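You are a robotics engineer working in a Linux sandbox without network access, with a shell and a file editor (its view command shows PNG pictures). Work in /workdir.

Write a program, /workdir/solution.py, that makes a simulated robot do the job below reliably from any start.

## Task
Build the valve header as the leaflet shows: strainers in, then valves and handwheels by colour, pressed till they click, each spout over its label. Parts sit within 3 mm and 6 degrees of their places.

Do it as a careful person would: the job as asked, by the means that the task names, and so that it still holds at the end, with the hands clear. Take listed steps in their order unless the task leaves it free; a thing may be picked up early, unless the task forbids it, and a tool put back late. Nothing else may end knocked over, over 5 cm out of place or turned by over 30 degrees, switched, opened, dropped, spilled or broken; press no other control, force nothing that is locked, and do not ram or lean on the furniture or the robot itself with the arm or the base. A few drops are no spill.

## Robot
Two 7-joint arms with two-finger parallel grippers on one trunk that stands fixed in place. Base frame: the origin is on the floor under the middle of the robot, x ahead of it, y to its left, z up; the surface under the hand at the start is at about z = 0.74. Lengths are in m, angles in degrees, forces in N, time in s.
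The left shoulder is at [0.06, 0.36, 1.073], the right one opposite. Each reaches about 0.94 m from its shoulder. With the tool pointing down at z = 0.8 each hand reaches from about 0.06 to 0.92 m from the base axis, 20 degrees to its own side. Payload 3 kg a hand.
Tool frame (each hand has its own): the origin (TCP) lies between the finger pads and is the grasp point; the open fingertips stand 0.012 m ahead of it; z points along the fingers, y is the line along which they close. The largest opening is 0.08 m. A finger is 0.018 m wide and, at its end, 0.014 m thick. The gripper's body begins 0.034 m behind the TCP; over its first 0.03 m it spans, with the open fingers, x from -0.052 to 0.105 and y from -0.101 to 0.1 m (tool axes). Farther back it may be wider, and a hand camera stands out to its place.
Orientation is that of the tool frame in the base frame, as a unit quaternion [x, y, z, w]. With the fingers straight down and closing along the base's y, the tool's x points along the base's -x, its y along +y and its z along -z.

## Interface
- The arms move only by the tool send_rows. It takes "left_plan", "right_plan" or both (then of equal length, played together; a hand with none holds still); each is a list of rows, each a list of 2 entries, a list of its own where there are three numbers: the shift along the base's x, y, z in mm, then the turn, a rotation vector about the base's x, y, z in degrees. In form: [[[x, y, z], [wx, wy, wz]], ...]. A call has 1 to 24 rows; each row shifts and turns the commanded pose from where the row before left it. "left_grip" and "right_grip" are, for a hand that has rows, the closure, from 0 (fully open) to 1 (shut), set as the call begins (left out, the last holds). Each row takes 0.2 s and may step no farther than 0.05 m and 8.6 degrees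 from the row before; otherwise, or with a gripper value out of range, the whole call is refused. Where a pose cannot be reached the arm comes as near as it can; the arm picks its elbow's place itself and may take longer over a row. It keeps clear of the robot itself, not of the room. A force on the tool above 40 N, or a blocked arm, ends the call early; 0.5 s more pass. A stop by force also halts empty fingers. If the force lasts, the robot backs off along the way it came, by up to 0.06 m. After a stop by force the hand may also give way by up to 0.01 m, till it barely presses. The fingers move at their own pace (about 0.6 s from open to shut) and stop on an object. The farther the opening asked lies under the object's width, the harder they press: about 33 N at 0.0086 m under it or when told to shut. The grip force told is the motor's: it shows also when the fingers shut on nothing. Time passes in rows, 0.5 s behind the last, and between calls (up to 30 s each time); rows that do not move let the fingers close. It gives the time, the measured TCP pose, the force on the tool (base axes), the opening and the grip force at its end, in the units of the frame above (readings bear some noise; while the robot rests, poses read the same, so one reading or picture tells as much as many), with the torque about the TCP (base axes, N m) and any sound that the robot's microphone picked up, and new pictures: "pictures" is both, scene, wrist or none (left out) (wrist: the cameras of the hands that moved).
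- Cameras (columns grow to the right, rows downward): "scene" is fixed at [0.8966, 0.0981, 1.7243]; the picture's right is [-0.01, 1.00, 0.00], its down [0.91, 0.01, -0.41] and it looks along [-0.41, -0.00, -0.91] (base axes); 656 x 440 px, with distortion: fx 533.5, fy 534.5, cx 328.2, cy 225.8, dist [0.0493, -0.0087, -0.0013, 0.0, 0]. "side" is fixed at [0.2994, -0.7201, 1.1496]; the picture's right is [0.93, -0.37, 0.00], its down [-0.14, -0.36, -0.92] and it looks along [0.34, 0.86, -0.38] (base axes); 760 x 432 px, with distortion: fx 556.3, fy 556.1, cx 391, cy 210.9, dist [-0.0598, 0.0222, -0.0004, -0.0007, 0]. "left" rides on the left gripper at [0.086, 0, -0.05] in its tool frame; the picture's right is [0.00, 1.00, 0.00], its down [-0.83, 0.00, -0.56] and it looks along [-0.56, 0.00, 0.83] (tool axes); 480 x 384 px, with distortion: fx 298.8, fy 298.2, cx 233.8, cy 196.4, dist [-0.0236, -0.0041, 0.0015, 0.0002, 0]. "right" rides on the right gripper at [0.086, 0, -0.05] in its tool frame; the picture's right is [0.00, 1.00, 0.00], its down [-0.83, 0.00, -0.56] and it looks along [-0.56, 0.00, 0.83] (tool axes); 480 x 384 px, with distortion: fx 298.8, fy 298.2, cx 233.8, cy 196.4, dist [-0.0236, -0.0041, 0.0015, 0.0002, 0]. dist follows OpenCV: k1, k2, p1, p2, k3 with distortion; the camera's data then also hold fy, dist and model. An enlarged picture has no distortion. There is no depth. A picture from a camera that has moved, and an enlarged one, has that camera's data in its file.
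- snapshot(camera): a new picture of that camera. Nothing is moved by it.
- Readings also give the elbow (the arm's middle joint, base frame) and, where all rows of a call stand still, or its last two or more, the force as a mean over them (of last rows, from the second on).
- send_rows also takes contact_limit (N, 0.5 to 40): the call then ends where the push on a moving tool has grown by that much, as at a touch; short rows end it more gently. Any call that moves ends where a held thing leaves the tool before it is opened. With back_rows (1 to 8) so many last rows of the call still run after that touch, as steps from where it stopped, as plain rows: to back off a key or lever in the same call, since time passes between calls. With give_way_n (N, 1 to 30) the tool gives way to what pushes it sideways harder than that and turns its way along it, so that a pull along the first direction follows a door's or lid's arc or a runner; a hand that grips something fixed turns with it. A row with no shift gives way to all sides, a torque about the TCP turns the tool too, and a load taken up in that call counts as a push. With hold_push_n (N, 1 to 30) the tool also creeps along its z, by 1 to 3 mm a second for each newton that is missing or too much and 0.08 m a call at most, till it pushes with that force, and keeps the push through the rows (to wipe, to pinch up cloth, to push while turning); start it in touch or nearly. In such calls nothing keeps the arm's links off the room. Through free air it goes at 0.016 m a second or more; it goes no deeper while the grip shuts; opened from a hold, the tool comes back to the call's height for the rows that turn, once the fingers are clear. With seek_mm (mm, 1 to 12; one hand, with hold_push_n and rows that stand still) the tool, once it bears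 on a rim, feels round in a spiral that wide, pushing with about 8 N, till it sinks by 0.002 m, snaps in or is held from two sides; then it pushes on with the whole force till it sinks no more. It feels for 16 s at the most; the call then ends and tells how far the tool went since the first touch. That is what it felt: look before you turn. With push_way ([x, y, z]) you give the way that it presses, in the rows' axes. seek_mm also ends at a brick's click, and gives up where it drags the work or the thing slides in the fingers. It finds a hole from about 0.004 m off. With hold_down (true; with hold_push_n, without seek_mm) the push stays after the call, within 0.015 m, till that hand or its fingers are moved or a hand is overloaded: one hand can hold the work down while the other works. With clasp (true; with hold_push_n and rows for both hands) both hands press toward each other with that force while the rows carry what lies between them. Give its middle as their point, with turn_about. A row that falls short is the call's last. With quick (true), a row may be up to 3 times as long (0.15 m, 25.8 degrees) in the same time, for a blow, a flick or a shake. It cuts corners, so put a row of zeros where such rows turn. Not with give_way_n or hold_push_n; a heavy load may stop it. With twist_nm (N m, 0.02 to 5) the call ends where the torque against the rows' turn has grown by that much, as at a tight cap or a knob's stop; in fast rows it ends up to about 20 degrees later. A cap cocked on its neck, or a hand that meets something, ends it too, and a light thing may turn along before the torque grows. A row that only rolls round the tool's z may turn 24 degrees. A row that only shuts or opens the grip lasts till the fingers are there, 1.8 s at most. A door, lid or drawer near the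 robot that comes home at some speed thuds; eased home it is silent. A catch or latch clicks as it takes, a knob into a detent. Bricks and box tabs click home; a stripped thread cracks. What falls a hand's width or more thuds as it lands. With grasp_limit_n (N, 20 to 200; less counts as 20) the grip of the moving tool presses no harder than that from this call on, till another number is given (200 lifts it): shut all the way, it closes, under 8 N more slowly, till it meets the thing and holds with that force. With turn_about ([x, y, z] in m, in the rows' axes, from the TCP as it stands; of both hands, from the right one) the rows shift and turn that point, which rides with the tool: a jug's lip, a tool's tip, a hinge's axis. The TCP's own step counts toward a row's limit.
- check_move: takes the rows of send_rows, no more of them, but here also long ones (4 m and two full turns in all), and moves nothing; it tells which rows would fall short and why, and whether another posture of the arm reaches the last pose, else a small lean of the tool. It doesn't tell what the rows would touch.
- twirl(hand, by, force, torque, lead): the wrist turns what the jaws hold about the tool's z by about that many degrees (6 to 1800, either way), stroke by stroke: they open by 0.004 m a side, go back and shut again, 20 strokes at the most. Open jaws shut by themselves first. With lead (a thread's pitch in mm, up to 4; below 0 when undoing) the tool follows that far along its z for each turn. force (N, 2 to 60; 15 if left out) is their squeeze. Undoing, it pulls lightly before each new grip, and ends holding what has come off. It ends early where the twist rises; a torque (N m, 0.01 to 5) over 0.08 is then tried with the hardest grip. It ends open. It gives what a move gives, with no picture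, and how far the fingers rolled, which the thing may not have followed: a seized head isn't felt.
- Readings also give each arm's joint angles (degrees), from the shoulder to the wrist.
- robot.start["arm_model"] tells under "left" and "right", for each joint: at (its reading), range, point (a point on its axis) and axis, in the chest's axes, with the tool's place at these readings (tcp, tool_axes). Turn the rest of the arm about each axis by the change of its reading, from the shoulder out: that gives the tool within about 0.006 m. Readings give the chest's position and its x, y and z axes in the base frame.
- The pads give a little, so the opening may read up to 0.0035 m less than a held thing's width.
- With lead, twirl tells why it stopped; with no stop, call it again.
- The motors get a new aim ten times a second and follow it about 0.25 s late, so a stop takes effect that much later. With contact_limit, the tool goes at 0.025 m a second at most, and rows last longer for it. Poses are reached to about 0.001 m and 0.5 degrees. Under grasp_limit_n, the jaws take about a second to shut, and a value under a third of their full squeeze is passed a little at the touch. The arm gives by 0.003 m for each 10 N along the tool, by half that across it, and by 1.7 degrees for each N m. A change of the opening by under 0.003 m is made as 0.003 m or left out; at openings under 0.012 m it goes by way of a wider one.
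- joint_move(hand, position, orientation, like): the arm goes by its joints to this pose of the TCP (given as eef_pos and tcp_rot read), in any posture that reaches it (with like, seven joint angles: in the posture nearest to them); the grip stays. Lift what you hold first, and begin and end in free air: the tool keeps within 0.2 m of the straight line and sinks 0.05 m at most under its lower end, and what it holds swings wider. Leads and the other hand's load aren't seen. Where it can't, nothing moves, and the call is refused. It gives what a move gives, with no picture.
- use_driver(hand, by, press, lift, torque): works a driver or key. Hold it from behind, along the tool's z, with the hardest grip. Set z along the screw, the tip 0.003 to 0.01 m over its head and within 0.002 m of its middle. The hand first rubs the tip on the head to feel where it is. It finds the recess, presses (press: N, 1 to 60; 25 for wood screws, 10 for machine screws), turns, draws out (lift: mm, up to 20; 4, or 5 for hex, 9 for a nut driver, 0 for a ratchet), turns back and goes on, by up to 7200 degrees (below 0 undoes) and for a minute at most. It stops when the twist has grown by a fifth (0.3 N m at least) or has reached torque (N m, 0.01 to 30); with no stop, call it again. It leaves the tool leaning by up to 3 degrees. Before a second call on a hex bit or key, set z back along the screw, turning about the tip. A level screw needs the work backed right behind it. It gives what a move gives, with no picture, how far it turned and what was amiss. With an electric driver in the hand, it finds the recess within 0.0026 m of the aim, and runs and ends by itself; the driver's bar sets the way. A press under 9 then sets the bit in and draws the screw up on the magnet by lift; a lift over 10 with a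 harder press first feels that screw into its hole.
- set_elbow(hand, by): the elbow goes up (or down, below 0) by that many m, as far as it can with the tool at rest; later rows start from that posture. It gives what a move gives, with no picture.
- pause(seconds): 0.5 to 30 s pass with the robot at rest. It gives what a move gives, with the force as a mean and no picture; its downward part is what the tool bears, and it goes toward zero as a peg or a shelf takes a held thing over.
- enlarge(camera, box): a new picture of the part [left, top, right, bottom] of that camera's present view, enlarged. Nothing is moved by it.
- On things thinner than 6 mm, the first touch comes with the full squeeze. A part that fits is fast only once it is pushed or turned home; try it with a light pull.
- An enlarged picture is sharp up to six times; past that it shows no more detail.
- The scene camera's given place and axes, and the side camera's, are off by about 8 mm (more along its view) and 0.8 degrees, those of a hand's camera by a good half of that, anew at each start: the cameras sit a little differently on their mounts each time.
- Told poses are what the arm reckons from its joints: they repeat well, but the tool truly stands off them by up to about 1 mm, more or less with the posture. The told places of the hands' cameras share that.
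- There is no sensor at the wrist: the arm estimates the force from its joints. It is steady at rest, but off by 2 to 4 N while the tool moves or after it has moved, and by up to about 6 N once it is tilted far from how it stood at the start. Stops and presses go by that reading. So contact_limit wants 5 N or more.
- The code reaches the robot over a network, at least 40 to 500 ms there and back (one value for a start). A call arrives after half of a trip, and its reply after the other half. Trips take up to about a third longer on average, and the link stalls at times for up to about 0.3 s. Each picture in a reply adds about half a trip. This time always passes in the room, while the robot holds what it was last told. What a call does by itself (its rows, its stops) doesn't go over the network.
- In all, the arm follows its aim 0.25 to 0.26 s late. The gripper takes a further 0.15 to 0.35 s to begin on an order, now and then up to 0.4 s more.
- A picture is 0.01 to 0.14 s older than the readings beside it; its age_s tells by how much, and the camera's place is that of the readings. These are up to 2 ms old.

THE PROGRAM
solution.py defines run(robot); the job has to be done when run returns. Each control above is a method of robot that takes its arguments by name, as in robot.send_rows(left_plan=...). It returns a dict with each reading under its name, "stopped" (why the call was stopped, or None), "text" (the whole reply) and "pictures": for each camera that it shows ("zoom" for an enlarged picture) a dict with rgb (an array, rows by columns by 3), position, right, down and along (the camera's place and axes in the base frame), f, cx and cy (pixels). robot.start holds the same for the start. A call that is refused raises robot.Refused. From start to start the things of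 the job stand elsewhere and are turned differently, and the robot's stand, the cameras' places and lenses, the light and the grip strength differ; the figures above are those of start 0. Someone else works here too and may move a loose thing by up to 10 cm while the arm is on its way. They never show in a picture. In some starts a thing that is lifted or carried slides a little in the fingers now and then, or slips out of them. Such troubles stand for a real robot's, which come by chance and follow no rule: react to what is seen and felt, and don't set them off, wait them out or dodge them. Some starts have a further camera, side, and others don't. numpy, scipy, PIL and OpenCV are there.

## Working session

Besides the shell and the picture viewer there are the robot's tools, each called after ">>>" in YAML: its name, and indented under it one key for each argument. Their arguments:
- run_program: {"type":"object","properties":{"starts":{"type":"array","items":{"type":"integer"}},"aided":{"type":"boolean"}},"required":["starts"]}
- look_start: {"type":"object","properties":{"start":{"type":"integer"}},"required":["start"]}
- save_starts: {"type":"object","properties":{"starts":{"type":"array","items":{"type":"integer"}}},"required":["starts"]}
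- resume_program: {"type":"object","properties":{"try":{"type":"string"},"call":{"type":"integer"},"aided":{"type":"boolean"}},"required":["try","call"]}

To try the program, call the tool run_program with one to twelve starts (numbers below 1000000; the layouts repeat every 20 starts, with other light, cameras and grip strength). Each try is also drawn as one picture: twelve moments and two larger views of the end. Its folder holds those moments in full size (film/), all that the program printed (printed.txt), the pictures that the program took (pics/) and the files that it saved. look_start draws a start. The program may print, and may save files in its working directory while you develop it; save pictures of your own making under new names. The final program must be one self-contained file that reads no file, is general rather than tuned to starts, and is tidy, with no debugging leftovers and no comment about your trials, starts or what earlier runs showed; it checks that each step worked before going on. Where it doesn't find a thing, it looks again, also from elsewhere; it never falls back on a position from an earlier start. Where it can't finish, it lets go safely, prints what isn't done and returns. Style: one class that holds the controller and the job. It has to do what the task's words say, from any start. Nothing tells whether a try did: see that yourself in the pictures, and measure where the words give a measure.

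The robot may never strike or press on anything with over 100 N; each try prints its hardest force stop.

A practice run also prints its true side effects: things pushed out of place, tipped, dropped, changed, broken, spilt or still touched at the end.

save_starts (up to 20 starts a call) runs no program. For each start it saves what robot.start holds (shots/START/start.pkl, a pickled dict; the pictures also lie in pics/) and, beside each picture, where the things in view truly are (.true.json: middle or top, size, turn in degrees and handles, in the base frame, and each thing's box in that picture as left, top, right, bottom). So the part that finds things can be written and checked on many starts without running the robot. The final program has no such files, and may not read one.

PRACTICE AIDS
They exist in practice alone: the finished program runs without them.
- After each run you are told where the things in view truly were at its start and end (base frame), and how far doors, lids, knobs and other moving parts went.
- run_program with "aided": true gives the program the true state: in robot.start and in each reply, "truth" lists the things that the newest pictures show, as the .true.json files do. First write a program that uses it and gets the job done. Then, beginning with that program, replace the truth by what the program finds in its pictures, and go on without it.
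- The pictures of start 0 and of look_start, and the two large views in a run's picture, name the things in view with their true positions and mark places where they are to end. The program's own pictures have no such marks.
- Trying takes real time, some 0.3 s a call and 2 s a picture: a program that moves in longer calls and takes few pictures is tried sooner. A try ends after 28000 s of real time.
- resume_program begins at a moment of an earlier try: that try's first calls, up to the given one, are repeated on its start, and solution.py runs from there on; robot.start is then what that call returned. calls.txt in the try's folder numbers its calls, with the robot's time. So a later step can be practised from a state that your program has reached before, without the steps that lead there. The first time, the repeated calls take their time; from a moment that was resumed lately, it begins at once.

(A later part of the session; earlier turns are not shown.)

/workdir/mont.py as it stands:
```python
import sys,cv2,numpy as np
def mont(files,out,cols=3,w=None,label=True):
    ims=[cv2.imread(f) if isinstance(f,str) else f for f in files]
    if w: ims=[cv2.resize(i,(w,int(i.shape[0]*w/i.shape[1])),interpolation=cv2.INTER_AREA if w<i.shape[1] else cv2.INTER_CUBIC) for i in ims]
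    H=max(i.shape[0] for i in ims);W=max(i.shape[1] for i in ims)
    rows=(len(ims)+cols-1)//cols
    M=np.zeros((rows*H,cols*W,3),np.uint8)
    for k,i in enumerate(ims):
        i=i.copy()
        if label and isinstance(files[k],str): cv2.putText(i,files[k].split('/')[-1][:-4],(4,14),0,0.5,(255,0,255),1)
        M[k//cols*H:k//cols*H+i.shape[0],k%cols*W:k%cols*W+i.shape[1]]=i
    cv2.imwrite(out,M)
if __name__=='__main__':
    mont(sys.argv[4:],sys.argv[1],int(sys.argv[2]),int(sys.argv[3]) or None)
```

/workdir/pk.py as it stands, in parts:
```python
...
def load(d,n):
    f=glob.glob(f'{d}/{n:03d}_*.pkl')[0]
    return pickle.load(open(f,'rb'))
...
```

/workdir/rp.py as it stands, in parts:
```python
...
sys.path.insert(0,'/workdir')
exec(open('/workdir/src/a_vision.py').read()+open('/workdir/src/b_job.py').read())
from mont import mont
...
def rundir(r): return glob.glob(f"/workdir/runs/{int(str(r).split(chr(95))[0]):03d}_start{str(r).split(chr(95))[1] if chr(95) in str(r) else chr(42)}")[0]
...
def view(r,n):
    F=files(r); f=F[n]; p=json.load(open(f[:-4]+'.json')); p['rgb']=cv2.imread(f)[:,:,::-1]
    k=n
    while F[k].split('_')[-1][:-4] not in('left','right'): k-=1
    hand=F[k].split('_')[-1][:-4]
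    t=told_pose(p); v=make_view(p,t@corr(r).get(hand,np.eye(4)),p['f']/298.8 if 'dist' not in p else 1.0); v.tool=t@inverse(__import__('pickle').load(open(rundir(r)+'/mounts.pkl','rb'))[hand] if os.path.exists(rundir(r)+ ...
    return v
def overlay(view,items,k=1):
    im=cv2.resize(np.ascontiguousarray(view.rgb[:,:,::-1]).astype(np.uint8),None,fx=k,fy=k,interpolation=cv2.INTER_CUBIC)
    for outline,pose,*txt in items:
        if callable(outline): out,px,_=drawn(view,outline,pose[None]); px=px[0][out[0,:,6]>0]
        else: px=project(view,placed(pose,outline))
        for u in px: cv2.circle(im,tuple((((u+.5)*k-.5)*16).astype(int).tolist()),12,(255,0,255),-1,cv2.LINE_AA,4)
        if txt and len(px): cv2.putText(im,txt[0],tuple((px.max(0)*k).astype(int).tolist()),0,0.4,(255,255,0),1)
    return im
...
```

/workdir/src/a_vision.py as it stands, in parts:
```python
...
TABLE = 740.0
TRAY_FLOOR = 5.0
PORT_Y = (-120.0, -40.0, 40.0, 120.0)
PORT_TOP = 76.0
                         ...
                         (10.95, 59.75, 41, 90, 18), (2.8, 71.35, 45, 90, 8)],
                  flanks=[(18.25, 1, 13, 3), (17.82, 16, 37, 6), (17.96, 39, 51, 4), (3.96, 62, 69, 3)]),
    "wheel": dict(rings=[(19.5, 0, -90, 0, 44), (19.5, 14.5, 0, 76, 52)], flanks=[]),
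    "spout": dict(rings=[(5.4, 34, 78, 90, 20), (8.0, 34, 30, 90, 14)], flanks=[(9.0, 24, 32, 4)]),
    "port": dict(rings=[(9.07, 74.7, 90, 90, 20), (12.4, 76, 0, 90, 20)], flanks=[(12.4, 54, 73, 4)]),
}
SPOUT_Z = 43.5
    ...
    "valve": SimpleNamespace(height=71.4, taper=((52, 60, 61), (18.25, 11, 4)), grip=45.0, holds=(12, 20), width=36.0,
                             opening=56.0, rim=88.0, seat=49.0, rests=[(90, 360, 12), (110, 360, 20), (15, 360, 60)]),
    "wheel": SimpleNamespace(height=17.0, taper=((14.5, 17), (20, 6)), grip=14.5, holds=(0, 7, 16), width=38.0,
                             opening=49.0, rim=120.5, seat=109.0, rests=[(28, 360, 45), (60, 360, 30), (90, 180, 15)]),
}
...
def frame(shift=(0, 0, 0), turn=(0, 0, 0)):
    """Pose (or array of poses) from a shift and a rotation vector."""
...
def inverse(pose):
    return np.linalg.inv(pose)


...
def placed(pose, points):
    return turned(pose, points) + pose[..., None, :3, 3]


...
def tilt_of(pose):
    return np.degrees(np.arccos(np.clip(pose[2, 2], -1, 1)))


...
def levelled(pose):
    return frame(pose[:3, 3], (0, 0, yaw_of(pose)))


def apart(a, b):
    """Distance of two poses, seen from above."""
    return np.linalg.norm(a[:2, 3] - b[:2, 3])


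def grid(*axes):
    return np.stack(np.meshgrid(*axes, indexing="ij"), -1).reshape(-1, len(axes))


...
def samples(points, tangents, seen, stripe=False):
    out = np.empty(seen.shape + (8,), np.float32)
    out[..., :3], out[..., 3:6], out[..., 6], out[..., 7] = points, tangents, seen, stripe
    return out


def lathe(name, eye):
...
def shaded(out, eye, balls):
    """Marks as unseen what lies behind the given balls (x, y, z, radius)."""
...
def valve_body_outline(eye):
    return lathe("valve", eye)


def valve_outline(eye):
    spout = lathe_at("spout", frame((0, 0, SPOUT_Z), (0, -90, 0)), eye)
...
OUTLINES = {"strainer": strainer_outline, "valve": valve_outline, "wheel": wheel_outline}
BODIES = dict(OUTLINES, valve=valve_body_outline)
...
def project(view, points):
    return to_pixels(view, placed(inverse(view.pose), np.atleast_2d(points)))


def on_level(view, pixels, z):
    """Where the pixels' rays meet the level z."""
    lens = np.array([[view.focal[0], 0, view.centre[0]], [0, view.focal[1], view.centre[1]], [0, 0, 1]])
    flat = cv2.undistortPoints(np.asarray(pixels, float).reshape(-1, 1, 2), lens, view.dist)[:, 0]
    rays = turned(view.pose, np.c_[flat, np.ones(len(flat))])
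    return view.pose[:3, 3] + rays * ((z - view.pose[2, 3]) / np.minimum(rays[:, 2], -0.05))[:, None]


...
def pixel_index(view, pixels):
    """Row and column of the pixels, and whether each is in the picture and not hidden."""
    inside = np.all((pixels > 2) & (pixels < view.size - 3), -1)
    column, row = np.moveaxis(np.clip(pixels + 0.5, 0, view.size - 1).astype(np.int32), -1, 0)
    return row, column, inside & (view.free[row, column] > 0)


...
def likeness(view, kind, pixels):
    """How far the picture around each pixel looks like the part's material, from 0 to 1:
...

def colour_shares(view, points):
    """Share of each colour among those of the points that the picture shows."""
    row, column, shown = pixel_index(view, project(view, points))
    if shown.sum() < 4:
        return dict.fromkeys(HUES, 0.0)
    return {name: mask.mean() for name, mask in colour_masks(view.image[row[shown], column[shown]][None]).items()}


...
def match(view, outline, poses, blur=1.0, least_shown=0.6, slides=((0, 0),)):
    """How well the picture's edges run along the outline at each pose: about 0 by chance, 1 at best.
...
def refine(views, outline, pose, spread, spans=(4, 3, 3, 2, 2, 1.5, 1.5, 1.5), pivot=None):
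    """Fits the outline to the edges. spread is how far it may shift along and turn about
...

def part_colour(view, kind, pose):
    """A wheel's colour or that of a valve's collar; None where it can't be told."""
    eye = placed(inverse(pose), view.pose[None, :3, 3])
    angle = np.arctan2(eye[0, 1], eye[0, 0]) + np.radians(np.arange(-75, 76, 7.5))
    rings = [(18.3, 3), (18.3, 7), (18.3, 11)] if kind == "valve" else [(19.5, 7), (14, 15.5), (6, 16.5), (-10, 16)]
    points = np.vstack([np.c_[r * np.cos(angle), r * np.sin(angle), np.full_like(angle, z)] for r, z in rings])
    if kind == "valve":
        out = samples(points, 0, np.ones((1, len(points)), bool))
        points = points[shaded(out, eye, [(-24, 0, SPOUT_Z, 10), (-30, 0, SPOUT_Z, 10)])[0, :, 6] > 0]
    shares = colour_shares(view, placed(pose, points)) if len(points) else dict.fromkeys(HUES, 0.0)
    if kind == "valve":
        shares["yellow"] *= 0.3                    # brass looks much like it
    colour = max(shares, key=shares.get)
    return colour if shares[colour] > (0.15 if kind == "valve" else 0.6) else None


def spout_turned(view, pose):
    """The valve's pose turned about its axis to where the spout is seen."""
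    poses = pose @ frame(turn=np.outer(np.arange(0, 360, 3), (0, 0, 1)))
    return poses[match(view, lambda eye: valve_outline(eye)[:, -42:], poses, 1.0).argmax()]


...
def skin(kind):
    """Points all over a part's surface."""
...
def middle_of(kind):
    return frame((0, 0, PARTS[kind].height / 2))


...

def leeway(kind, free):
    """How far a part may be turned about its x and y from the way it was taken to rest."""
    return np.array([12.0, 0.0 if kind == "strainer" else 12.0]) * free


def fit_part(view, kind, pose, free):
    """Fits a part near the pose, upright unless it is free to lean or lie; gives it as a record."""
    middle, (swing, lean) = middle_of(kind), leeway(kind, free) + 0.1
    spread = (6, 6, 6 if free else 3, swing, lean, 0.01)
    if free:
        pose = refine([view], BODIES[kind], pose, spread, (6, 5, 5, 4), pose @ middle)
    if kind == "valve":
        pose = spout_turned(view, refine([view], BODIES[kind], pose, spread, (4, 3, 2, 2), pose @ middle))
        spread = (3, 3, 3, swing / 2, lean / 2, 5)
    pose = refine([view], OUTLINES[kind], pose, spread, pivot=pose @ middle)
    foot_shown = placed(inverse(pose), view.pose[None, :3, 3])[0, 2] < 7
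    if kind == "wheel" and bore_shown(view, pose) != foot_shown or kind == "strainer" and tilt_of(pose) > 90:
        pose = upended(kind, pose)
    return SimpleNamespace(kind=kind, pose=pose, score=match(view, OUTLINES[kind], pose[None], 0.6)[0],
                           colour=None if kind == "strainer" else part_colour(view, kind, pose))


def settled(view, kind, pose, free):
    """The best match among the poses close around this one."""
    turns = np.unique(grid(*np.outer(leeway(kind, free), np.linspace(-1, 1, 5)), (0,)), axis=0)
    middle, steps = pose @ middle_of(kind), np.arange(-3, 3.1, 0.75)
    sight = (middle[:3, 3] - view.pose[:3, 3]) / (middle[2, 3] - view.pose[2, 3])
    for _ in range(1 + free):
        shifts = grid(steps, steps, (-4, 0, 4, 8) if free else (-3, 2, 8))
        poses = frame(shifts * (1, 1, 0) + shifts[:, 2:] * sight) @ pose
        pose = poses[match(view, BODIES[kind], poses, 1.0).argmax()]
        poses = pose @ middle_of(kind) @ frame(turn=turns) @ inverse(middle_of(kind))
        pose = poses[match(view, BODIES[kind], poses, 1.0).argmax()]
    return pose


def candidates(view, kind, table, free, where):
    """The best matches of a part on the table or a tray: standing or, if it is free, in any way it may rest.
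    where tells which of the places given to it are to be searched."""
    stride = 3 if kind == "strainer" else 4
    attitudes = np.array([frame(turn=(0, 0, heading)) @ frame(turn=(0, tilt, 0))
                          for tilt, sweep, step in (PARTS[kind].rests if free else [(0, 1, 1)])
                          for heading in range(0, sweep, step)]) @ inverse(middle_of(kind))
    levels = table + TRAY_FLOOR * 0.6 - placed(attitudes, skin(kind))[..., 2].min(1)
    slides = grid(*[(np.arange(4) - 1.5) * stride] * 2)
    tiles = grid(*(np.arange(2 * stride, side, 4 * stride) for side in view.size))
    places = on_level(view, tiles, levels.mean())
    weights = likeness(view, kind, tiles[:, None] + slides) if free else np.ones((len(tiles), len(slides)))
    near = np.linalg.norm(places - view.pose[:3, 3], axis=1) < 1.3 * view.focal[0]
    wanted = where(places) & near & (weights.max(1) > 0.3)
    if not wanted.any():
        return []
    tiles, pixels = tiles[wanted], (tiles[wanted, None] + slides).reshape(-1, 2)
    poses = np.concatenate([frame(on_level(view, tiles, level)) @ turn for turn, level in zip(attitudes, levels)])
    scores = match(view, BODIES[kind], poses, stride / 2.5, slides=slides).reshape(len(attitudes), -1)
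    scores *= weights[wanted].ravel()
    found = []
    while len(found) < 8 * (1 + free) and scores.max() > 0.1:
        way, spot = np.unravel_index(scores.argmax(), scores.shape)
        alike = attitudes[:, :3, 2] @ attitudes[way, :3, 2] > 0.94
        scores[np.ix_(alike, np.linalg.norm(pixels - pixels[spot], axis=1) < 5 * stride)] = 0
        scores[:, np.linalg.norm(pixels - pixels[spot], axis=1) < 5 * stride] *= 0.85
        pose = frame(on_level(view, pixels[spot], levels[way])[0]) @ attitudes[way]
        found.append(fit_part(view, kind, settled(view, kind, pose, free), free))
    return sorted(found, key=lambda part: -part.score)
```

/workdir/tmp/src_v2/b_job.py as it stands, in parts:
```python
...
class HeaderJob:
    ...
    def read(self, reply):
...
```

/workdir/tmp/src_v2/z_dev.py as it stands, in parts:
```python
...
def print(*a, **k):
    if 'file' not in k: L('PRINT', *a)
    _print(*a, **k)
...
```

```bash
cd /workdir && python3 - <<'E'
s=open('src/a_vision.py').read()
a=s.index('def leeway'); b=s.index('    foot_shown =')
s=s[:a]+'''def leeway(kind, free):
    """How far a part may be turned about its x and y from the way it was taken to rest."""
    return np.array([12.0, 0.0 if kind == "strainer" else 12.0]) * free


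def fit_part(view, kind, pose, free):
    """Fits a part near the pose, upright unless it is free to lean or lie; gives it as a record."""
    middle, (swing, lean) = middle_of(kind), leeway(kind, free) + 0.1
    spread = (6, 6, 1.5 if free else 3, lean, lean, swing)
    if kind == "valve":
        spans = (6, 5, 4, 3, 2, 2) if free else (4, 3, 2, 2)
        pose = spout_turned(view, refine([view], BODIES[kind], pose, spread, spans, levelled(pose @ middle)))
        spread = (3, 3, 3, lean / 2, lean / 2, 5)
    pose = refine([view], OUTLINES[kind], pose, spread, pivot=levelled(pose @ middle))
'''+s[b:]
a=s.index('def settled'); b=s.index('def candidates')
s=s[:a]+'''def settled(view, kind, pose, table, free):
    """The best match among the poses close around this one, at the heights that the part may rest on."""
    middle, steps = middle_of(kind), np.arange(-3, 3.1, 0.75)
    turns = np.unique(grid(*np.outer(leeway(kind, free), np.linspace(-1, 1, 5)), (0,)), axis=0)
    sight = (pose @ middle)[:3, 3] - view.pose[:3, 3]
    for _ in range(1 + free):
        shifts = grid(steps, steps, table + np.array(FLOORS) - placed(pose, skin(kind))[:, 2].min())
        poses = frame(shifts * (1, 1, 0) + shifts[:, 2:] * sight / sight[2]) @ pose
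        pose = poses[match(view, BODIES[kind], poses, 1.0).argmax()]
        poses = pose @ middle @ frame(turn=turns) @ inverse(middle)
        pose = poses[match(view, BODIES[kind], poses, 1.0).argmax()]
    return pose


'''+s[b:]
s=s.replace("settled(view, kind, pose, free), free)","settled(view, kind, pose, table, free), free)")
s=s.replace("TRAY_FLOOR = 5.0\n","FLOORS = (0.0, 5.0, 11.0)                      # the table, a tray's floor and the header's plate\n")
s=s.replace("table + TRAY_FLOOR * 0.6 -","table + FLOORS[1] -")
open('src/a_vision.py','w').write(s)
E
OMP_NUM_THREADS=1 timeout 570 python3 tmp/t3.py strainer 2>&1 | cut -c1-200 | grep -E "good|Z|FP|^[0-9.]+$"; OMP_NUM_THREADS=1 timeout 570 python3 tmp/t3.py valve 2>&1 | cut -c1-250;  OMP_NUM_THREADS=1 timeout 570 python3 tmp/t3.py wheel 2>&1 | cut -c1-250
```

```text
good 22 [0.31 0.32 0.33 0.34 0.35 0.37 0.37 0.38 0.38 0.38 0.41 0.42 0.42 0.44 0.44 0.46 0.48 0.48 0.5  0.53 0.55 0.58]
   Z 15_0 p55 tilt 90 was 0.53 now 0.73 None tilt 90 err [ 1.  0. -0.]
   Z 15_3 p57 tilt 90 was 0.31 now 0.72 None tilt 90 err [-0.  0. -1.]
   Z 15_3 p61 tilt 90 was 0.42 now 0.68 None tilt 90 err [-0.  0. -0.]
   Z 15_5 p64 tilt 90 was 0.38 now 0.63 None tilt 90 err [ 0.  0. -0.]
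   Z 15_5 p68 tilt 90 was 0.25 now 0.71 None tilt 90 err [-1. -1.  1.]
   Z 15_7 p59 tilt 69 was 0.21 now 0.25 None tilt 90 err [  5.  -3. -10.]
   Z 15_9 p68 tilt 90 was 0.55 now 0.73 None tilt 90 err [-0.  0.  0.]
   Z 15_9 p72 tilt 90 was 0.32 now 0.63 None tilt 90 err [-1. -0.  1.]
   Z 15_12 p60 tilt 90 was 0.39 now 0.56 None tilt 90 err [-2.  1.  1.]
   Z 15_12 p64 tilt 90 was 0.42 now 0.69 None tilt 90 err [-1.  1.  1.]
1.3845196015694563
good 14 [0.43 0.44 0.44 0.5  0.51 0.51 0.52 0.53 0.53 0.55 0.56 0.57 0.59 0.67]
15_0 p53 look d265 blue push-fi tilt 109 -> 0.28 blue tilt 104 err [-8. -0.  7.]
   Z 15_0 p59 tilt 109 was 0.59 now 0.76 blue tilt 110 err [-1. -1. -1.]
   Z 15_0 p63 tilt 90 was 0.57 now 0.79 None tilt 91 err [-1. -0.  0.]
15_5 p61 valve FP [0.59]
   Z 15_5 p72 tilt 109 was 0.53 now 0.60 blue tilt 108 err [-1. -0.  1.]
15_7 p53 look d248 yellow push- tilt 12 -> MISS
15_7 p54 look d224 yellow push- tilt 12 -> 0.59 None tilt 12 err [ 2. -1. -5.]
   Z 15_7 p63 tilt 12 was 0.55 now 0.52 None tilt 13 err [ 4.  1. -0.]
15_7 p66 yell d154 yellow push- tilt 12 -> 0.38 yellow tilt 16 err [10.  8. -4.]
15_9 p62 look d267 yellow push- tilt 90 -> MISS
   Z 15_9 p76 tilt 89 was 0.59 now 0.77 blue tilt 89 err [-0. -0.  0.]
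15_9 p76 blue d184 blue push-fi tilt 89 -> 0.59 blue tilt 89 err [13.  1.  8.]
15_9 p76 blue d266 yellow push- tilt 90 -> MISS
15_9 p79 blue d236 yellow push- tilt 90 -> 0.37 None tilt 110 err [ 6. -6. 13.]
   Z 15_9 p84 tilt 90 was 0.28 now 0.17 yellow tilt 97 err [-9. -2.  9.]
15_9 p84 yell d193 yellow push- tilt 90 -> 0.28 yellow tilt 94 err [-0.  1.  7.]
15_12 p56 valve FP [0.61]
1.6973313132921855
good 15 [0.54 0.55 0.7  0.72 0.73 0.74 0.77 0.78 0.79 0.79 0.84 0.85 0.86 0.86 0.89]
15_0 p48 wheel FP [0.56]
15_0 p49 wheel FP [0.56]
15_3 p50 wheel FP [0.6, 0.56]
15_3 p53 wheel FP [0.58]
15_3 p54 wheel FP [0.72, 0.59]
15_3 p55 wheel FP [0.58]
15_5 p58 wheel FP [0.75]
15_5 p60 look d287 green handwh tilt 24 -> 0.72 green tilt 25 err [ 4.  2. -3.]
15_5 p61 look d291 green handwh tilt 24 -> 0.75 green tilt 24 err [ 4. -1. -3.]
15_5 p62 wheel FP [0.55]
   Z 15_5 p76 tilt 34 was 0.88 now 0.83 yellow tilt 34 err [ 1. -1. -0.]
15_5 p76 yell d178 yellow handw tilt 34 -> 0.88 yellow tilt 32 err [ 3. -1. -4.]
15_5 p79 yell d201 green handwh tilt 24 -> 0.75 green tilt 46 err [-0.  4. -2.]
15_5 p79 wheel FP [0.6]
15_5 p80 gree d218 yellow handw tilt 34 -> 0.76 yellow tilt 30 err [ 6. -3. -4.]
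   Z 15_5 p80 tilt 24 was 0.79 now 0.83 green tilt 25 err [ 0.  0. -0.]
15_5 p80 wheel FP [0.68]
15_7 p51 look d243 yellow handw tilt 24 -> 0.87 yellow tilt 22 err [ 4.  1. -5.]
15_7 p52 look d253 yellow handw tilt 24 -> 0.89 yellow tilt 22 err [ 2. -3. -5.]
15_7 p52 wheel FP [0.59]
15_7 p56 look d223 green handwh tilt 86 -> 0.58 green tilt 48 err [-0.  3.  1.]
15_7 p56 wheel FP [0.61, 0.58]
15_7 p57 wheel FP [0.55]
   Z 15_7 p67 tilt 24 was 0.84 now 0.82 yellow tilt 24 err [ 0. -0.  1.]
15_7 p70 wheel FP [0.58]
   Z 15_7 p71 tilt 86 was 0.61 now 0.65 None tilt 93 err [-5. -2.  6.]
15_7 p71 gree d181 green handwh tilt 86 -> 0.61 None tilt 92 err [-6. -2.  6.]
15_7 p71 wheel FP [0.62]
15_7 p74 wheel FP [0.79, 0.79, 0.6, 0.56]
15_9 p60 look d255 green handwh tilt 180 -> 0.72 green tilt 156 err [-2. -2.  5.]
15_9 p61 look d250 green handwh tilt 180 -> 0.71 green tilt 149 err [-2.  3.  8.]
15_9 p61 wheel FP [0.66]
15_9 p63 wheel FP [0.75, 0.71]
15_9 p65 wheel FP [0.56]
15_9 p66 wheel FP [0.65, 0.56]
15_9 p67 wheel FP [0.67, 0.64]
   Z 15_9 p80 tilt 86 was 0.70 now 0.73 blue tilt 86 err [-1.  0. -0.]
15_9 p83 wheel FP [0.64]
   Z 15_9 p88 tilt 180 was 0.68 now 0.63 green tilt 34 err [-5.  0.  9.]
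15_9 p88 gree d193 green handwh tilt 180 -> 0.68 green tilt 33 err [-5.  0.  9.]
15_9 p91 gree d190 green handwh tilt 180 -> 0.74 green tilt 158 err [-3. -3.  4.]
15_12 p52 look d231 blue handwhe tilt 180 -> 0.87 blue tilt 169 err [ 2. -1. -2.]
15_12 p53 wheel FP [0.86, 0.61]
15_12 p56 look d298 blue handwhe tilt 180 -> 0.82 blue tilt 23 err [-9.  2.  9.]
   Z 15_12 p68 tilt 180 was 0.78 now 0.74 blue tilt 153 err [-1.  1.  3.]
15_12 p68 blue d189 blue handwhe tilt 180 -> 0.78 blue tilt 28 err [-2.  1.  5.]
15_12 p71 blue d185 blue handwhe tilt 180 -> 0.79 blue tilt 26 err [-1. -2.  4.]
0.8200569691196564
```

```bash
cd /workdir && sed -i 's/rests=\[(90, 360, 12), (110, 360, 20), (15, 360, 60)\]/rests=[(0, 1, 1), (15, 360, 60), (90, 360, 12), (110, 360, 20)]/; s/rests=\[(28, 360, 45), (60, 360, 30), (90, 180, 15)\]/rests=[(0, 1, 1), (28, 360, 45), (60, 360, 30), (90, 180, 15)]/' src/a_vision.py && cat > tmp/t8.py <<'E'
exec(open('rp.py').read().split("if __name__")[0])
import pickle
ims=[]
for s,n,kind in ((3,54,'wheel'),(5,58,'wheel'),(7,74,'wheel'),(9,63,'wheel'),(12,53,'wheel'),(9,67,'wheel'),(5,61,'valve'),(12,56,'valve'),(9,84,'valve')):
    r=f'15_{s}'; v=view(r,n); H=pickle.load(open(rundir(r)+'/data.pkl','rb'))['header']
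    def where(P):
        x,y,_=placed(inverse(H),P).T
        return ~((P[:,0]-H[0,3]>115)&(abs(y)<250)|(abs(x)<15)&(abs(y)<150))
    C=[p for p in candidates(v,kind,740,True,where) if p.score>0.54 or n==84 and p.score>0.25]; K=[]
    for p in C:
        if all(apart(p.pose,q.pose)>15 for q in K): K.append(p)
    ims.append(overlay(v,[(OUTLINES[kind],p.pose,f'{p.score:.2f} {p.colour} {tilt_of(p.pose):.0f}') for p in K]))
mont(ims,'tmp/a.jpg',3)
E
python3 tmp/t8.py
```

```text
(no output)
```

View /workdir/tmp/a.jpg

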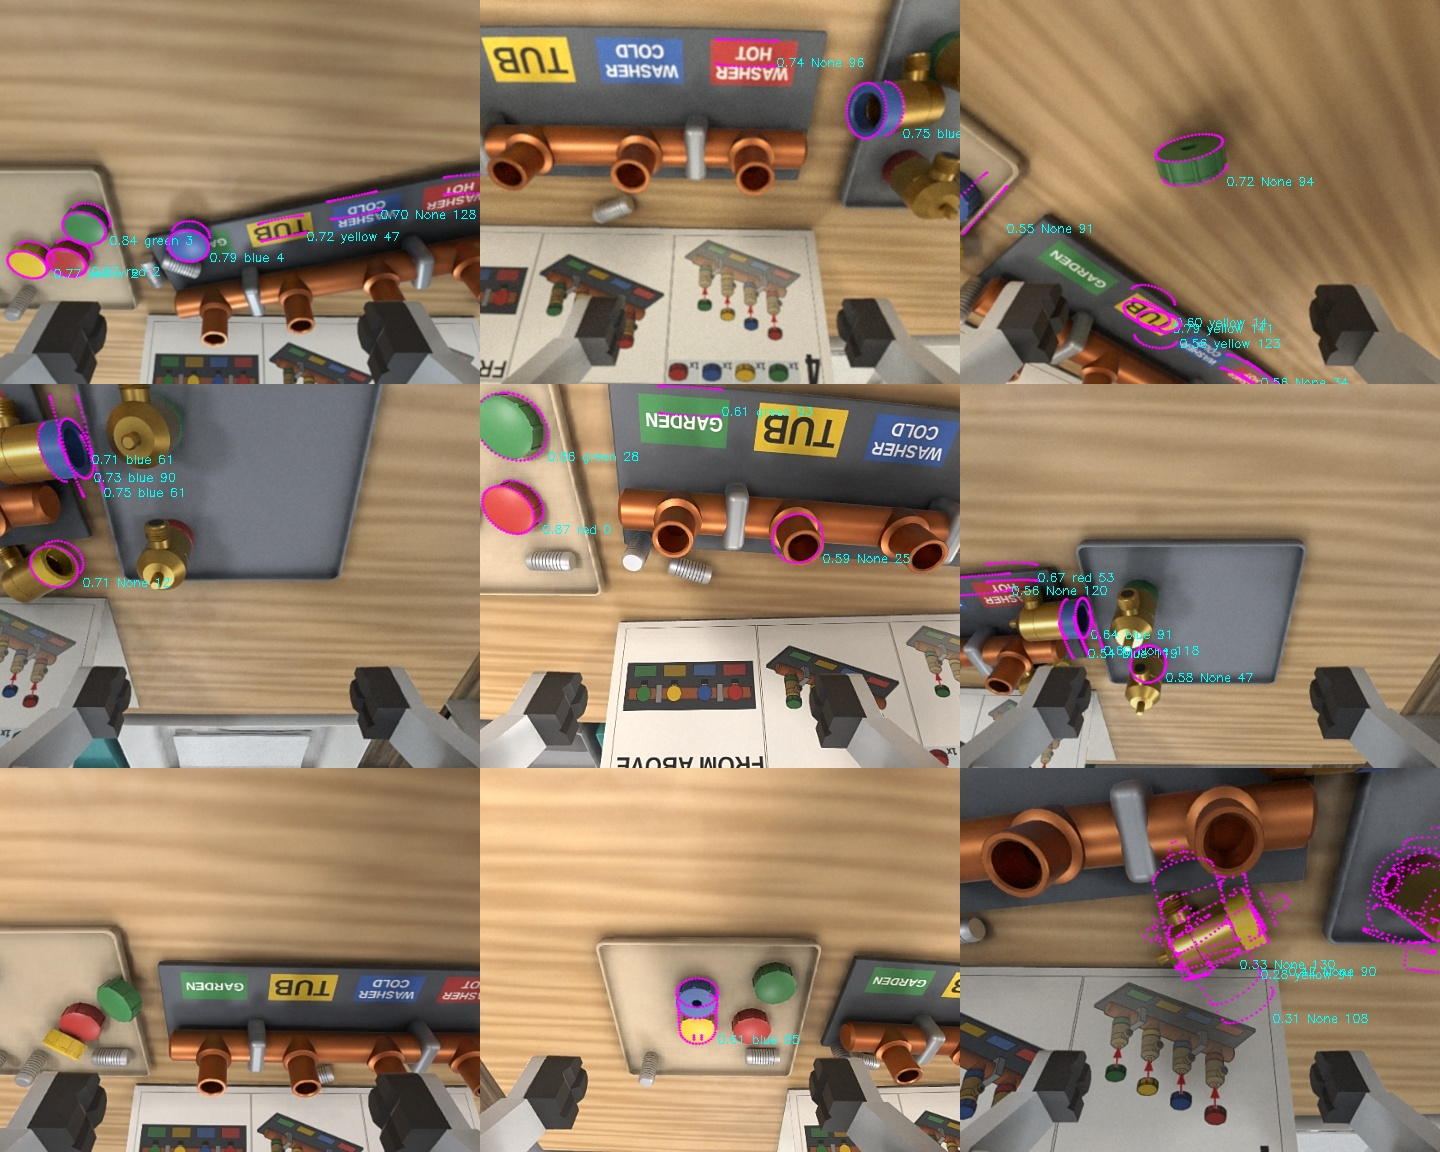

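```bash
cd /workdir && cat > tmp/t8.py <<'E'
exec(open('rp.py').read().split("if __name__")[0])
import pickle
ims=[]
for s,n,col in ((9,84,'yellow'),(9,86,'yellow'),(9,79,'yellow'),(9,62,'yellow'),(0,53,'blue'),(7,66,'yellow')):
    r=f'15_{s}'; v=view(r,n); D=pickle.load(open(rundir(r)+'/data.pkl','rb'))
    t=[t for t in D['truth'] if t['name'].startswith(col+' push')][0]; c=np.array(t['centre'])*1000
    P=np.array([frame(c)@frame(turn=(0,0,h))@frame(turn=(0,t['tilt'],0))@frame(turn=(0,0,k))@frame((7.8,0,-35.7)) for h in range(0,360,2) for k in range(0,360,6)])
    sc=match(v,valve_outline,P,1.0*v.zoom); p=P[sc.argmax()]
    q=fit_part(v,'valve',p,True)
    print(s,n,sc.max().round(2),match(v,valve_body_outline,p[None],1.6).round(2),round(q.score,2),q.colour,(q.pose[:3,3]-p[:3,3]).round(1),likeness(v,'valve',project(v,c)))
    k=3 if v.zoom==1 else 1
    im=overlay(v,[(valve_outline,p)],k); u=np.clip((project(v,c)[0]*k).astype(int),(220,190),None); ims.append(cv2.resize(im[u[1]-190:u[1]+190,u[0]-220:u[0]+220],(440,380)))
mont(ims,'tmp/a.jpg',3)
E
python3 tmp/t8.py
```

```text
9 84 0.52 [0.38] 0.52 yellow [-1.3  0.2  3.3] [1.]
9 86 0.41 [0.57] 0.69 yellow [-0.9  0.1  1.8] [1.]
9 79 0.23 [0.13] 0.22 None [ 0.7 -0.7 -0.4] [1.]
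9 62 0.39 [0.26] 0.44 yellow [-0.5  0.4  0.9] [1.]
0 53 0.37 [0.31] 0.46 blue [-1.5  0.4  1.6] [1.]
7 66 0.73 [0.59] 0.77 yellow [ 0.2 -0.2  0.3] [1.]
```

View /workdir/tmp/a.jpg

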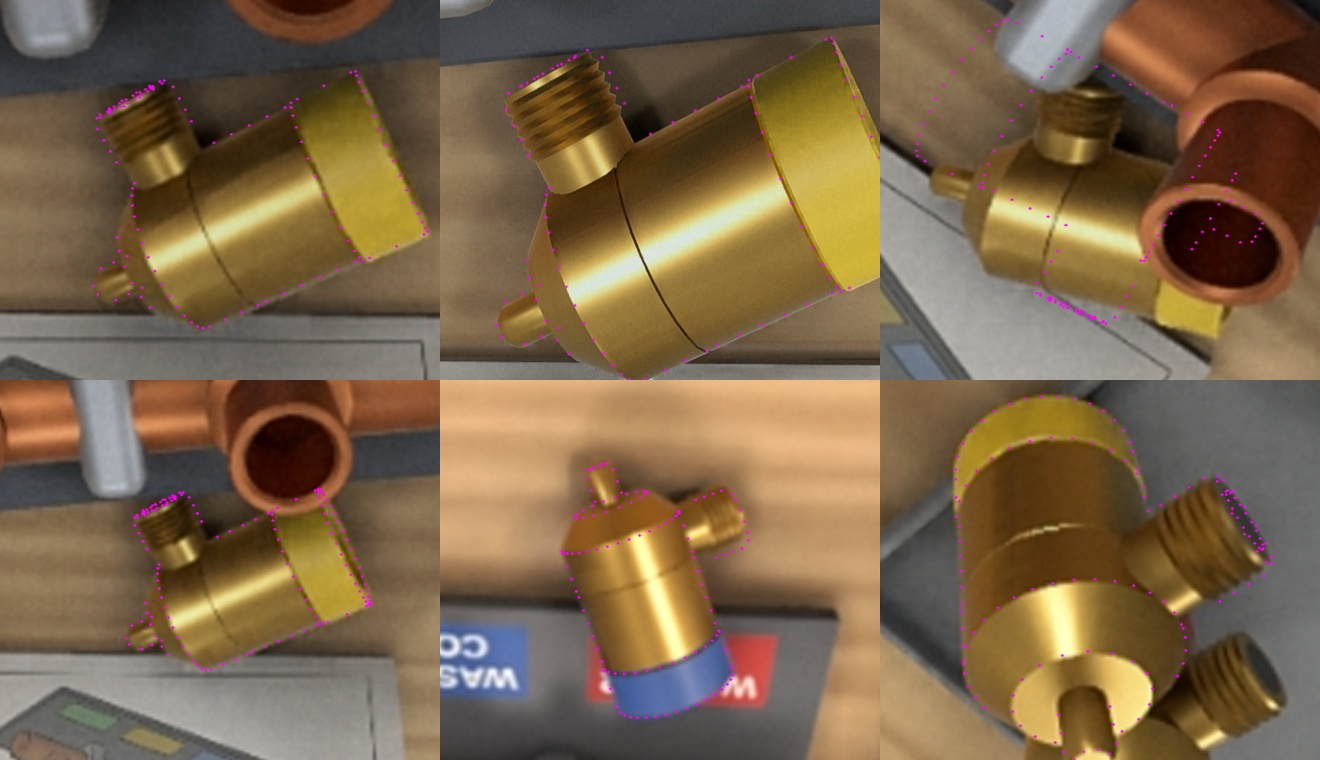

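```bash
cd /workdir && python3 - <<'E'
s=open('src/a_vision.py').read()
s=s.replace("while len(found) < 8 * (1 + free) and scores.max() > 0.1:","while len(found) < (40 if free else 8) and scores.max() > 0.1:")
s=s.replace("< 5 * stride] *= 0.85","< 5 * stride] *= 0.95")
s=s.replace('''flanks=[(18.25, 1, 13, 3), (17.82, 16, 37, 6), (17.96, 39, 51, 4), (3.96, 62, 69, 3)]),
''','''flanks=[(18.25, 1, 13, 3), (17.82, 16, 37, 6), (17.96, 39, 51, 4), (3.96, 62, 69, 3)]),
    "body": dict(rings=[(18.25, 0, -90, 0, 24), (18.25, 14.3, 0, 0, 24), (17.96, 51.7, 0, 41, 20), (10.95, 59.75, 41, 90, 14)],
                 flanks=[(18.25, 1, 13, 5), (17.9, 16, 51, 13), (3.96, 62, 70, 4)]),
''')
s=s.replace('''    return lathe("valve", eye)


def valve_outline''','''    return lathe("body", eye)


def valve_outline''')
a=s.index('def part_colour'); b=s.index('def spout_turned')
s=s[:a]+'''def part_colour(view, kind, pose):
    """A wheel's colour or that of a valve's collar; None where it can't be told."""
    if kind == "wheel":
        shares = colour_shares(view, placed(pose, skin(kind) * (0.85, 0.85, 0.7) + (0, 0, 2)))
        least = 0.6 if tilt_of(pose) < 10 else 0.85
    else:
        eye = placed(inverse(pose), view.pose[None, :3, 3])
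        angle, z = grid(np.arctan2(eye[0, 1], eye[0, 0]) + np.radians(np.arange(-75, 76, 7.5)), (3, 7, 11)).T
        points = np.c_[18.3 * np.cos(angle), 18.3 * np.sin(angle), z]
        out = samples(points, 0, np.ones((1, len(points)), bool))
        out = shaded(out, eye, [(-24, 0, SPOUT_Z, 10), (-30, 0, SPOUT_Z, 10)])
        shares, least = colour_shares(view, placed(pose, points), out[0, :, 6] > 0), 0.15
        shares["yellow"] *= 0.3                    # brass looks much like it
    colour = max(shares, key=shares.get)
    return colour if shares[colour] > least else None


'''+s[b:]
s=s.replace('''def colour_shares(view, points):
    """Share of each colour among those of the points that the picture shows."""
    row, column, shown = pixel_index(view, project(view, points))
''','''def colour_shares(view, points, seen=True):
    """Share of each colour among those of the points that the picture shows."""
    row, column, shown = pixel_index(view, project(view, points))
    shown &= seen
''')
open('src/a_vision.py','w').write(s)
E
OMP_NUM_THREADS=1 timeout 570 python3 tmp/t3.py valve 2>&1 | cut -c1-250;  OMP_NUM_THREADS=1 timeout 570 python3 tmp/t3.py wheel 2>&1 | cut -c1-250
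```

```text
good 10 [0.36 0.43 0.43 0.47 0.51 0.51 0.53 0.55 0.59 0.62]
   Z 15_0 p59 tilt 109 was 0.59 now 0.77 blue tilt 110 err [-1. -1.  0.]
15_0 p59 valve FP [0.63]
   Z 15_0 p63 tilt 90 was 0.62 now 0.79 None tilt 91 err [-1. -0.  0.]
15_0 p66 yell d181 yellow push- tilt 90 -> 0.46 yellow tilt 92 err [-3. -4.  2.]
15_3 p56 valve FP [0.62]
15_5 p58 look d262 blue push-fi tilt 109 -> 0.46 blue tilt 111 err [-3.  0. -4.]
15_5 p59 look d232 blue push-fi tilt 109 -> 0.47 blue tilt 108 err [ 5. -2. -7.]
15_5 p61 valve FP [0.59]
   Z 15_5 p72 tilt 109 was 0.36 now 0.30 blue tilt 110 err [-2.  1.  1.]
15_7 p53 look d248 yellow push- tilt 12 -> 0.36 yellow tilt 16 err [13. 10. -5.]
15_7 p54 look d224 yellow push- tilt 12 -> 0.59 None tilt 14 err [ 4. -1. -3.]
   Z 15_7 p63 tilt 12 was 0.40 now 0.34 None tilt 14 err [11.  6. -8.]
15_7 p63 yell d157 yellow push- tilt 12 -> 0.40 None tilt 14 err [  9.   1. -10.]
15_7 p66 yell d154 yellow push- tilt 12 -> 0.38 None tilt 14 err [11.  9. -9.]
15_9 p62 look d267 yellow push- tilt 90 -> 0.30 yellow tilt 83 err [15.  6.  9.]
15_9 p67 valve FP [0.64]
   Z 15_9 p76 tilt 89 was 0.53 now 0.77 blue tilt 89 err [-0. -0.  0.]
15_9 p76 blue d184 blue push-fi tilt 89 -> 0.53 blue tilt 89 err [13.  1.  8.]
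15_9 p76 blue d266 yellow push- tilt 90 -> MISS
15_9 p79 blue d179 blue push-fi tilt 89 -> 0.49 blue tilt 89 err [ 7. -0. -6.]
15_9 p79 blue d236 yellow push- tilt 90 -> 0.42 None tilt 116 err [ 6. -4. 14.]
   Z 15_9 p84 tilt 90 was 0.31 now 0.17 yellow tilt 94 err [-2.  0. 10.]
15_9 p84 yell d193 yellow push- tilt 90 -> 0.31 yellow tilt 94 err [-4. -1.  5.]
15_12 p56 valve FP [0.61]
2.569023036956787
good 22 [0.54 0.55 0.7  0.72 0.73 0.73 0.76 0.77 0.77 0.78 0.79 0.79 0.79 0.81 0.82 0.83 0.85 0.85 0.86 0.86 0.88 0.89]
15_5 p58 wheel FP [0.75]
15_5 p60 look d287 green handwh tilt 24 -> 0.72 green tilt 25 err [ 4.  2. -3.]
15_5 p61 look d291 green handwh tilt 24 -> 0.75 green tilt 24 err [ 4. -1. -3.]
   Z 15_5 p76 tilt 34 was 0.88 now 0.83 yellow tilt 34 err [ 1. -1. -0.]
15_5 p76 yell d178 yellow handw tilt 34 -> 0.88 yellow tilt 32 err [ 3. -1. -4.]
15_5 p79 yell d201 green handwh tilt 24 -> 0.75 green tilt 46 err [-0.  4. -2.]
15_5 p79 wheel FP [0.57]
15_5 p80 gree d218 yellow handw tilt 34 -> 0.76 yellow tilt 30 err [ 6. -3. -4.]
   Z 15_5 p80 tilt 24 was 0.79 now 0.83 green tilt 25 err [ 0.  0. -0.]
15_5 p83 gree d174 green handwh tilt 24 -> 0.75 green tilt 35 err [1. 0. 1.]
15_7 p52 look d253 yellow handw tilt 24 -> 0.89 yellow tilt 22 err [ 2. -3. -5.]
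15_7 p53 wheel FP [0.73]
15_7 p56 look d223 green handwh tilt 86 -> 0.58 None tilt 48 err [-0.  3.  1.]
15_7 p56 wheel FP [0.62]
   Z 15_7 p67 tilt 24 was 0.85 now 0.83 yellow tilt 24 err [ 1. -0. -0.]
   Z 15_7 p71 tilt 86 was 0.61 now 0.65 None tilt 93 err [-5. -2.  6.]
15_7 p71 gree d181 green handwh tilt 86 -> 0.61 None tilt 92 err [-6. -2.  6.]
15_7 p71 wheel FP [0.87]
15_7 p74 wheel FP [0.79]
15_9 p63 wheel FP [0.61]
15_9 p67 wheel FP [0.64]
   Z 15_9 p80 tilt 86 was 0.70 now 0.73 blue tilt 86 err [-1.  0. -0.]
15_9 p83 wheel FP [0.62]
   Z 15_9 p88 tilt 180 was 0.76 now 0.75 green tilt 180 err [-0.  0. -1.]
15_12 p52 look d231 blue handwhe tilt 180 -> 0.88 blue tilt 171 err [ 3.  0. -5.]
   Z 15_12 p68 tilt 180 was 0.82 now 0.79 blue tilt 178 err [ 1.  1. -1.]
1.2895039089264408
```

```bash
cd /workdir && cat > tmp/t8.py <<'E'
exec(open('rp.py').read().split("if __name__")[0])
import pickle
rng=np.random.default_rng(0)
for s,n,col in ((9,84,'yellow'),(9,62,'yellow'),(0,53,'blue'),(7,66,'yellow'),(7,63,'yellow'),(5,72,'blue'),(0,66,'yellow')):
    r=f'15_{s}'; v=view(r,n); D=pickle.load(open(rundir(r)+'/data.pkl','rb'))
    t=[t for t in D['truth'] if t['name'].startswith(col+' push')][0]; c=np.array(t['centre'])*1000
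    P=np.array([frame(c)@frame(turn=(0,0,h))@frame(turn=(0,t['tilt'],0))@frame(turn=(0,0,k))@frame((7.8,0,-35.7)) for h in range(0,360,3) for k in range(0,360,8)])
    p=fit_part(v,'valve',P[match(v,valve_outline,P,1.5).argmax()],True); m=(p.pose@middle_of('valve'))[:3,3]; a=p.pose[:3,2]; h=np.degrees(np.arctan2(a[1],a[0]))
    out=[]
    for name in ('valve','body'):
        BODIES['valve']=lambda eye: lathe(name,eye); res=[];cs=[]
        for k in range(8):
            px=project(v,m)[0]+rng.uniform(-2,2,2); A=frame(turn=(0,0,h+rng.uniform(-6,6)))@frame(turn=(0,{90:90,109:110,12:15}[t['tilt']],0))@inverse(middle_of('valve'))
            lvl=745-placed(A,skin('valve'))[:,2].min(); q=frame(on_level(v,px,lvl)[0])@A
            cs.append(match(v,BODIES['valve'],q[None],1.6)[0]); res.append(fit_part(v,'valve',settled(v,'valve',q,740,True),True).score)
        out.append(f"{name} coarse {np.mean(cs):.2f} fits {np.round(res,2)}")
    print(s,n,f'{p.score:.2f} low {placed(p.pose,skin("valve"))[:,2].min()-740:.0f} lvl {lvl-m[2]:.0f}',*out)
E
python3 tmp/t8.py
```

```text
9 84 0.51 low -16 lvl 4 valve coarse 0.23 fits [0.51 0.51 0.51 0.43 0.51 0.52 0.38 0.51] body coarse 0.26 fits [0.5  0.51 0.52 0.52 0.51 0.52 0.53 0.51]
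9 62 0.44 low -3 lvl 5 valve coarse 0.20 fits [0.37 0.4  0.44 0.41 0.42 0.4  0.44 0.37] body coarse 0.24 fits [0.36 0.34 0.37 0.37 0.37 0.37 0.46 0.37]
0 53 0.47 low -2 lvl 6 valve coarse 0.21 fits [0.46 0.46 0.47 0.46 0.47 0.47 0.46 0.47] body coarse 0.25 fits [0.47 0.47 0.47 0.46 0.47 0.47 0.47 0.47]
7 66 0.76 low 9 lvl -3 valve coarse 0.44 fits [0.76 0.76 0.76 0.76 0.76 0.76 0.76 0.76] body coarse 0.44 fits [0.76 0.77 0.77 0.76 0.75 0.77 0.76 0.76]
7 63 0.70 low 9 lvl -3 valve coarse 0.38 fits [0.7 0.7 0.7 0.7 0.7 0.7 0.7 0.7] body coarse 0.39 fits [0.7 0.7 0.7 0.7 0.7 0.7 0.7 0.7]
5 72 0.53 low 6 lvl -0 valve coarse 0.29 fits [0.53 0.53 0.45 0.53 0.53 0.45 0.53 0.53] body coarse 0.24 fits [0.53 0.45 0.45 0.41 0.44 0.53 0.49 0.53]
0 66 0.66 low 4 lvl 1 valve coarse 0.37 fits [0.65 0.64 0.67 0.64 0.64 0.66 0.64 0.65] body coarse 0.41 fits [0.64 0.66 0.64 0.65 0.66 0.64 0.64 0.51]
```

```bash
cd /workdir && python3 - <<'E'
s=open('src/a_vision.py').read()
a=s.index('    "body": dict('); b=s.index('    "wheel": dict(rings')
s=s[:a]+s[b:]
s=s.replace('return lathe("body", eye)','return lathe("valve", eye)')
s=s.replace('''        alike = attitudes[:, :3, 2] @ attitudes[way, :3, 2] > 0.94
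        scores[np.ix_(alike, np.linalg.norm(pixels - pixels[spot], axis=1) < 5 * stride)] = 0
        scores[:, np.linalg.norm(pixels - pixels[spot], axis=1) < 5 * stride] *= 0.95
''','''        alike = attitudes[:, :3, 2] @ attitudes[way, :3, 2] > 0.9
        distance = np.linalg.norm(pixels - pixels[spot], axis=1) / stride
        scores[np.ix_(alike, distance < 2.3)] = 0
        scores[:, distance < 6] *= 0.97 if free else 0.7
''')
s=s.replace('''    poses = pose @ frame(turn=np.outer(np.arange(0, 360, 3), (0, 0, 1)))
''','''    poses = pose @ frame(turn=np.outer(np.arange(0, 360, 3), (0, 0, 1)))
    poses = poses[poses[:, 2, 0] < 0.5]            # it can't point down into the table
''')
s=s.replace("(40 if free else 8)","(50 if free else 10)")
open('src/a_vision.py','w').write(s)
E
OMP_NUM_THREADS=1 timeout 570 python3 tmp/t3.py valve 2>&1 | cut -c1-250;  OMP_NUM_THREADS=1 timeout 570 python3 tmp/t3.py strainer 2>&1 | cut -c1-250 | grep -E "good|Z|FP|^[0-9.]+$"
```

```text
good 18 [0.39 0.43 0.44 0.44 0.5  0.51 0.51 0.51 0.52 0.53 0.53 0.53 0.56 0.56 0.57 0.59 0.61 0.67]
15_0 p53 look d265 blue push-fi tilt 109 -> 0.30 None tilt 98 err [-1.  3.  2.]
   Z 15_0 p59 tilt 109 was 0.59 now 0.76 blue tilt 110 err [-1. -1. -1.]
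   Z 15_0 p63 tilt 90 was 0.57 now 0.79 None tilt 91 err [-1. -0.  0.]
15_3 p56 valve FP [0.62]
15_5 p61 valve FP [0.59]
   Z 15_5 p72 tilt 109 was 0.53 now 0.60 blue tilt 108 err [-1. -0.  1.]
15_7 p53 look d248 yellow push- tilt 12 -> 0.49 None tilt 10 err [11. 11. -9.]
   Z 15_7 p63 tilt 12 was 0.56 now 0.56 None tilt 14 err [-0.  0. -2.]
   Z 15_9 p76 tilt 89 was 0.59 now 0.77 blue tilt 89 err [-0. -0.  0.]
15_9 p76 blue d184 blue push-fi tilt 89 -> 0.59 blue tilt 89 err [13.  1.  8.]
15_9 p76 blue d266 yellow push- tilt 90 -> MISS
15_9 p79 blue d236 yellow push- tilt 90 -> 0.37 None tilt 110 err [ 6. -6. 13.]
   Z 15_9 p84 tilt 90 was 0.51 now 0.63 yellow tilt 90 err [-0.  0.  1.]
3.2468206445376078
good 22 [0.31 0.32 0.33 0.34 0.35 0.37 0.38 0.38 0.38 0.38 0.42 0.42 0.42 0.42 0.46 0.48 0.48 0.5  0.51 0.53 0.57 0.59]
   Z 15_0 p55 tilt 90 was 0.53 now 0.73 None tilt 90 err [ 1.  0. -0.]
   Z 15_3 p57 tilt 90 was 0.31 now 0.72 None tilt 90 err [-0.  0. -1.]
   Z 15_3 p61 tilt 90 was 0.42 now 0.68 None tilt 90 err [-0.  0. -0.]
   Z 15_5 p64 tilt 90 was 0.38 now 0.63 None tilt 90 err [ 0.  0. -0.]
   Z 15_5 p68 tilt 90 was 0.25 now 0.71 None tilt 90 err [-1. -1.  1.]
   Z 15_7 p59 tilt 69 was 0.24 now 0.31 None tilt 90 err [ 1. -2. -6.]
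   Z 15_9 p68 tilt 90 was 0.59 now 0.75 None tilt 90 err [-1. -0.  1.]
   Z 15_9 p72 tilt 90 was 0.32 now 0.63 None tilt 90 err [-1. -0.  1.]
   Z 15_12 p60 tilt 90 was 0.42 now 0.65 None tilt 90 err [-1.  1. -0.]
   Z 15_12 p64 tilt 90 was 0.42 now 0.69 None tilt 90 err [-1.  1.  1.]
1.937329015311073
```

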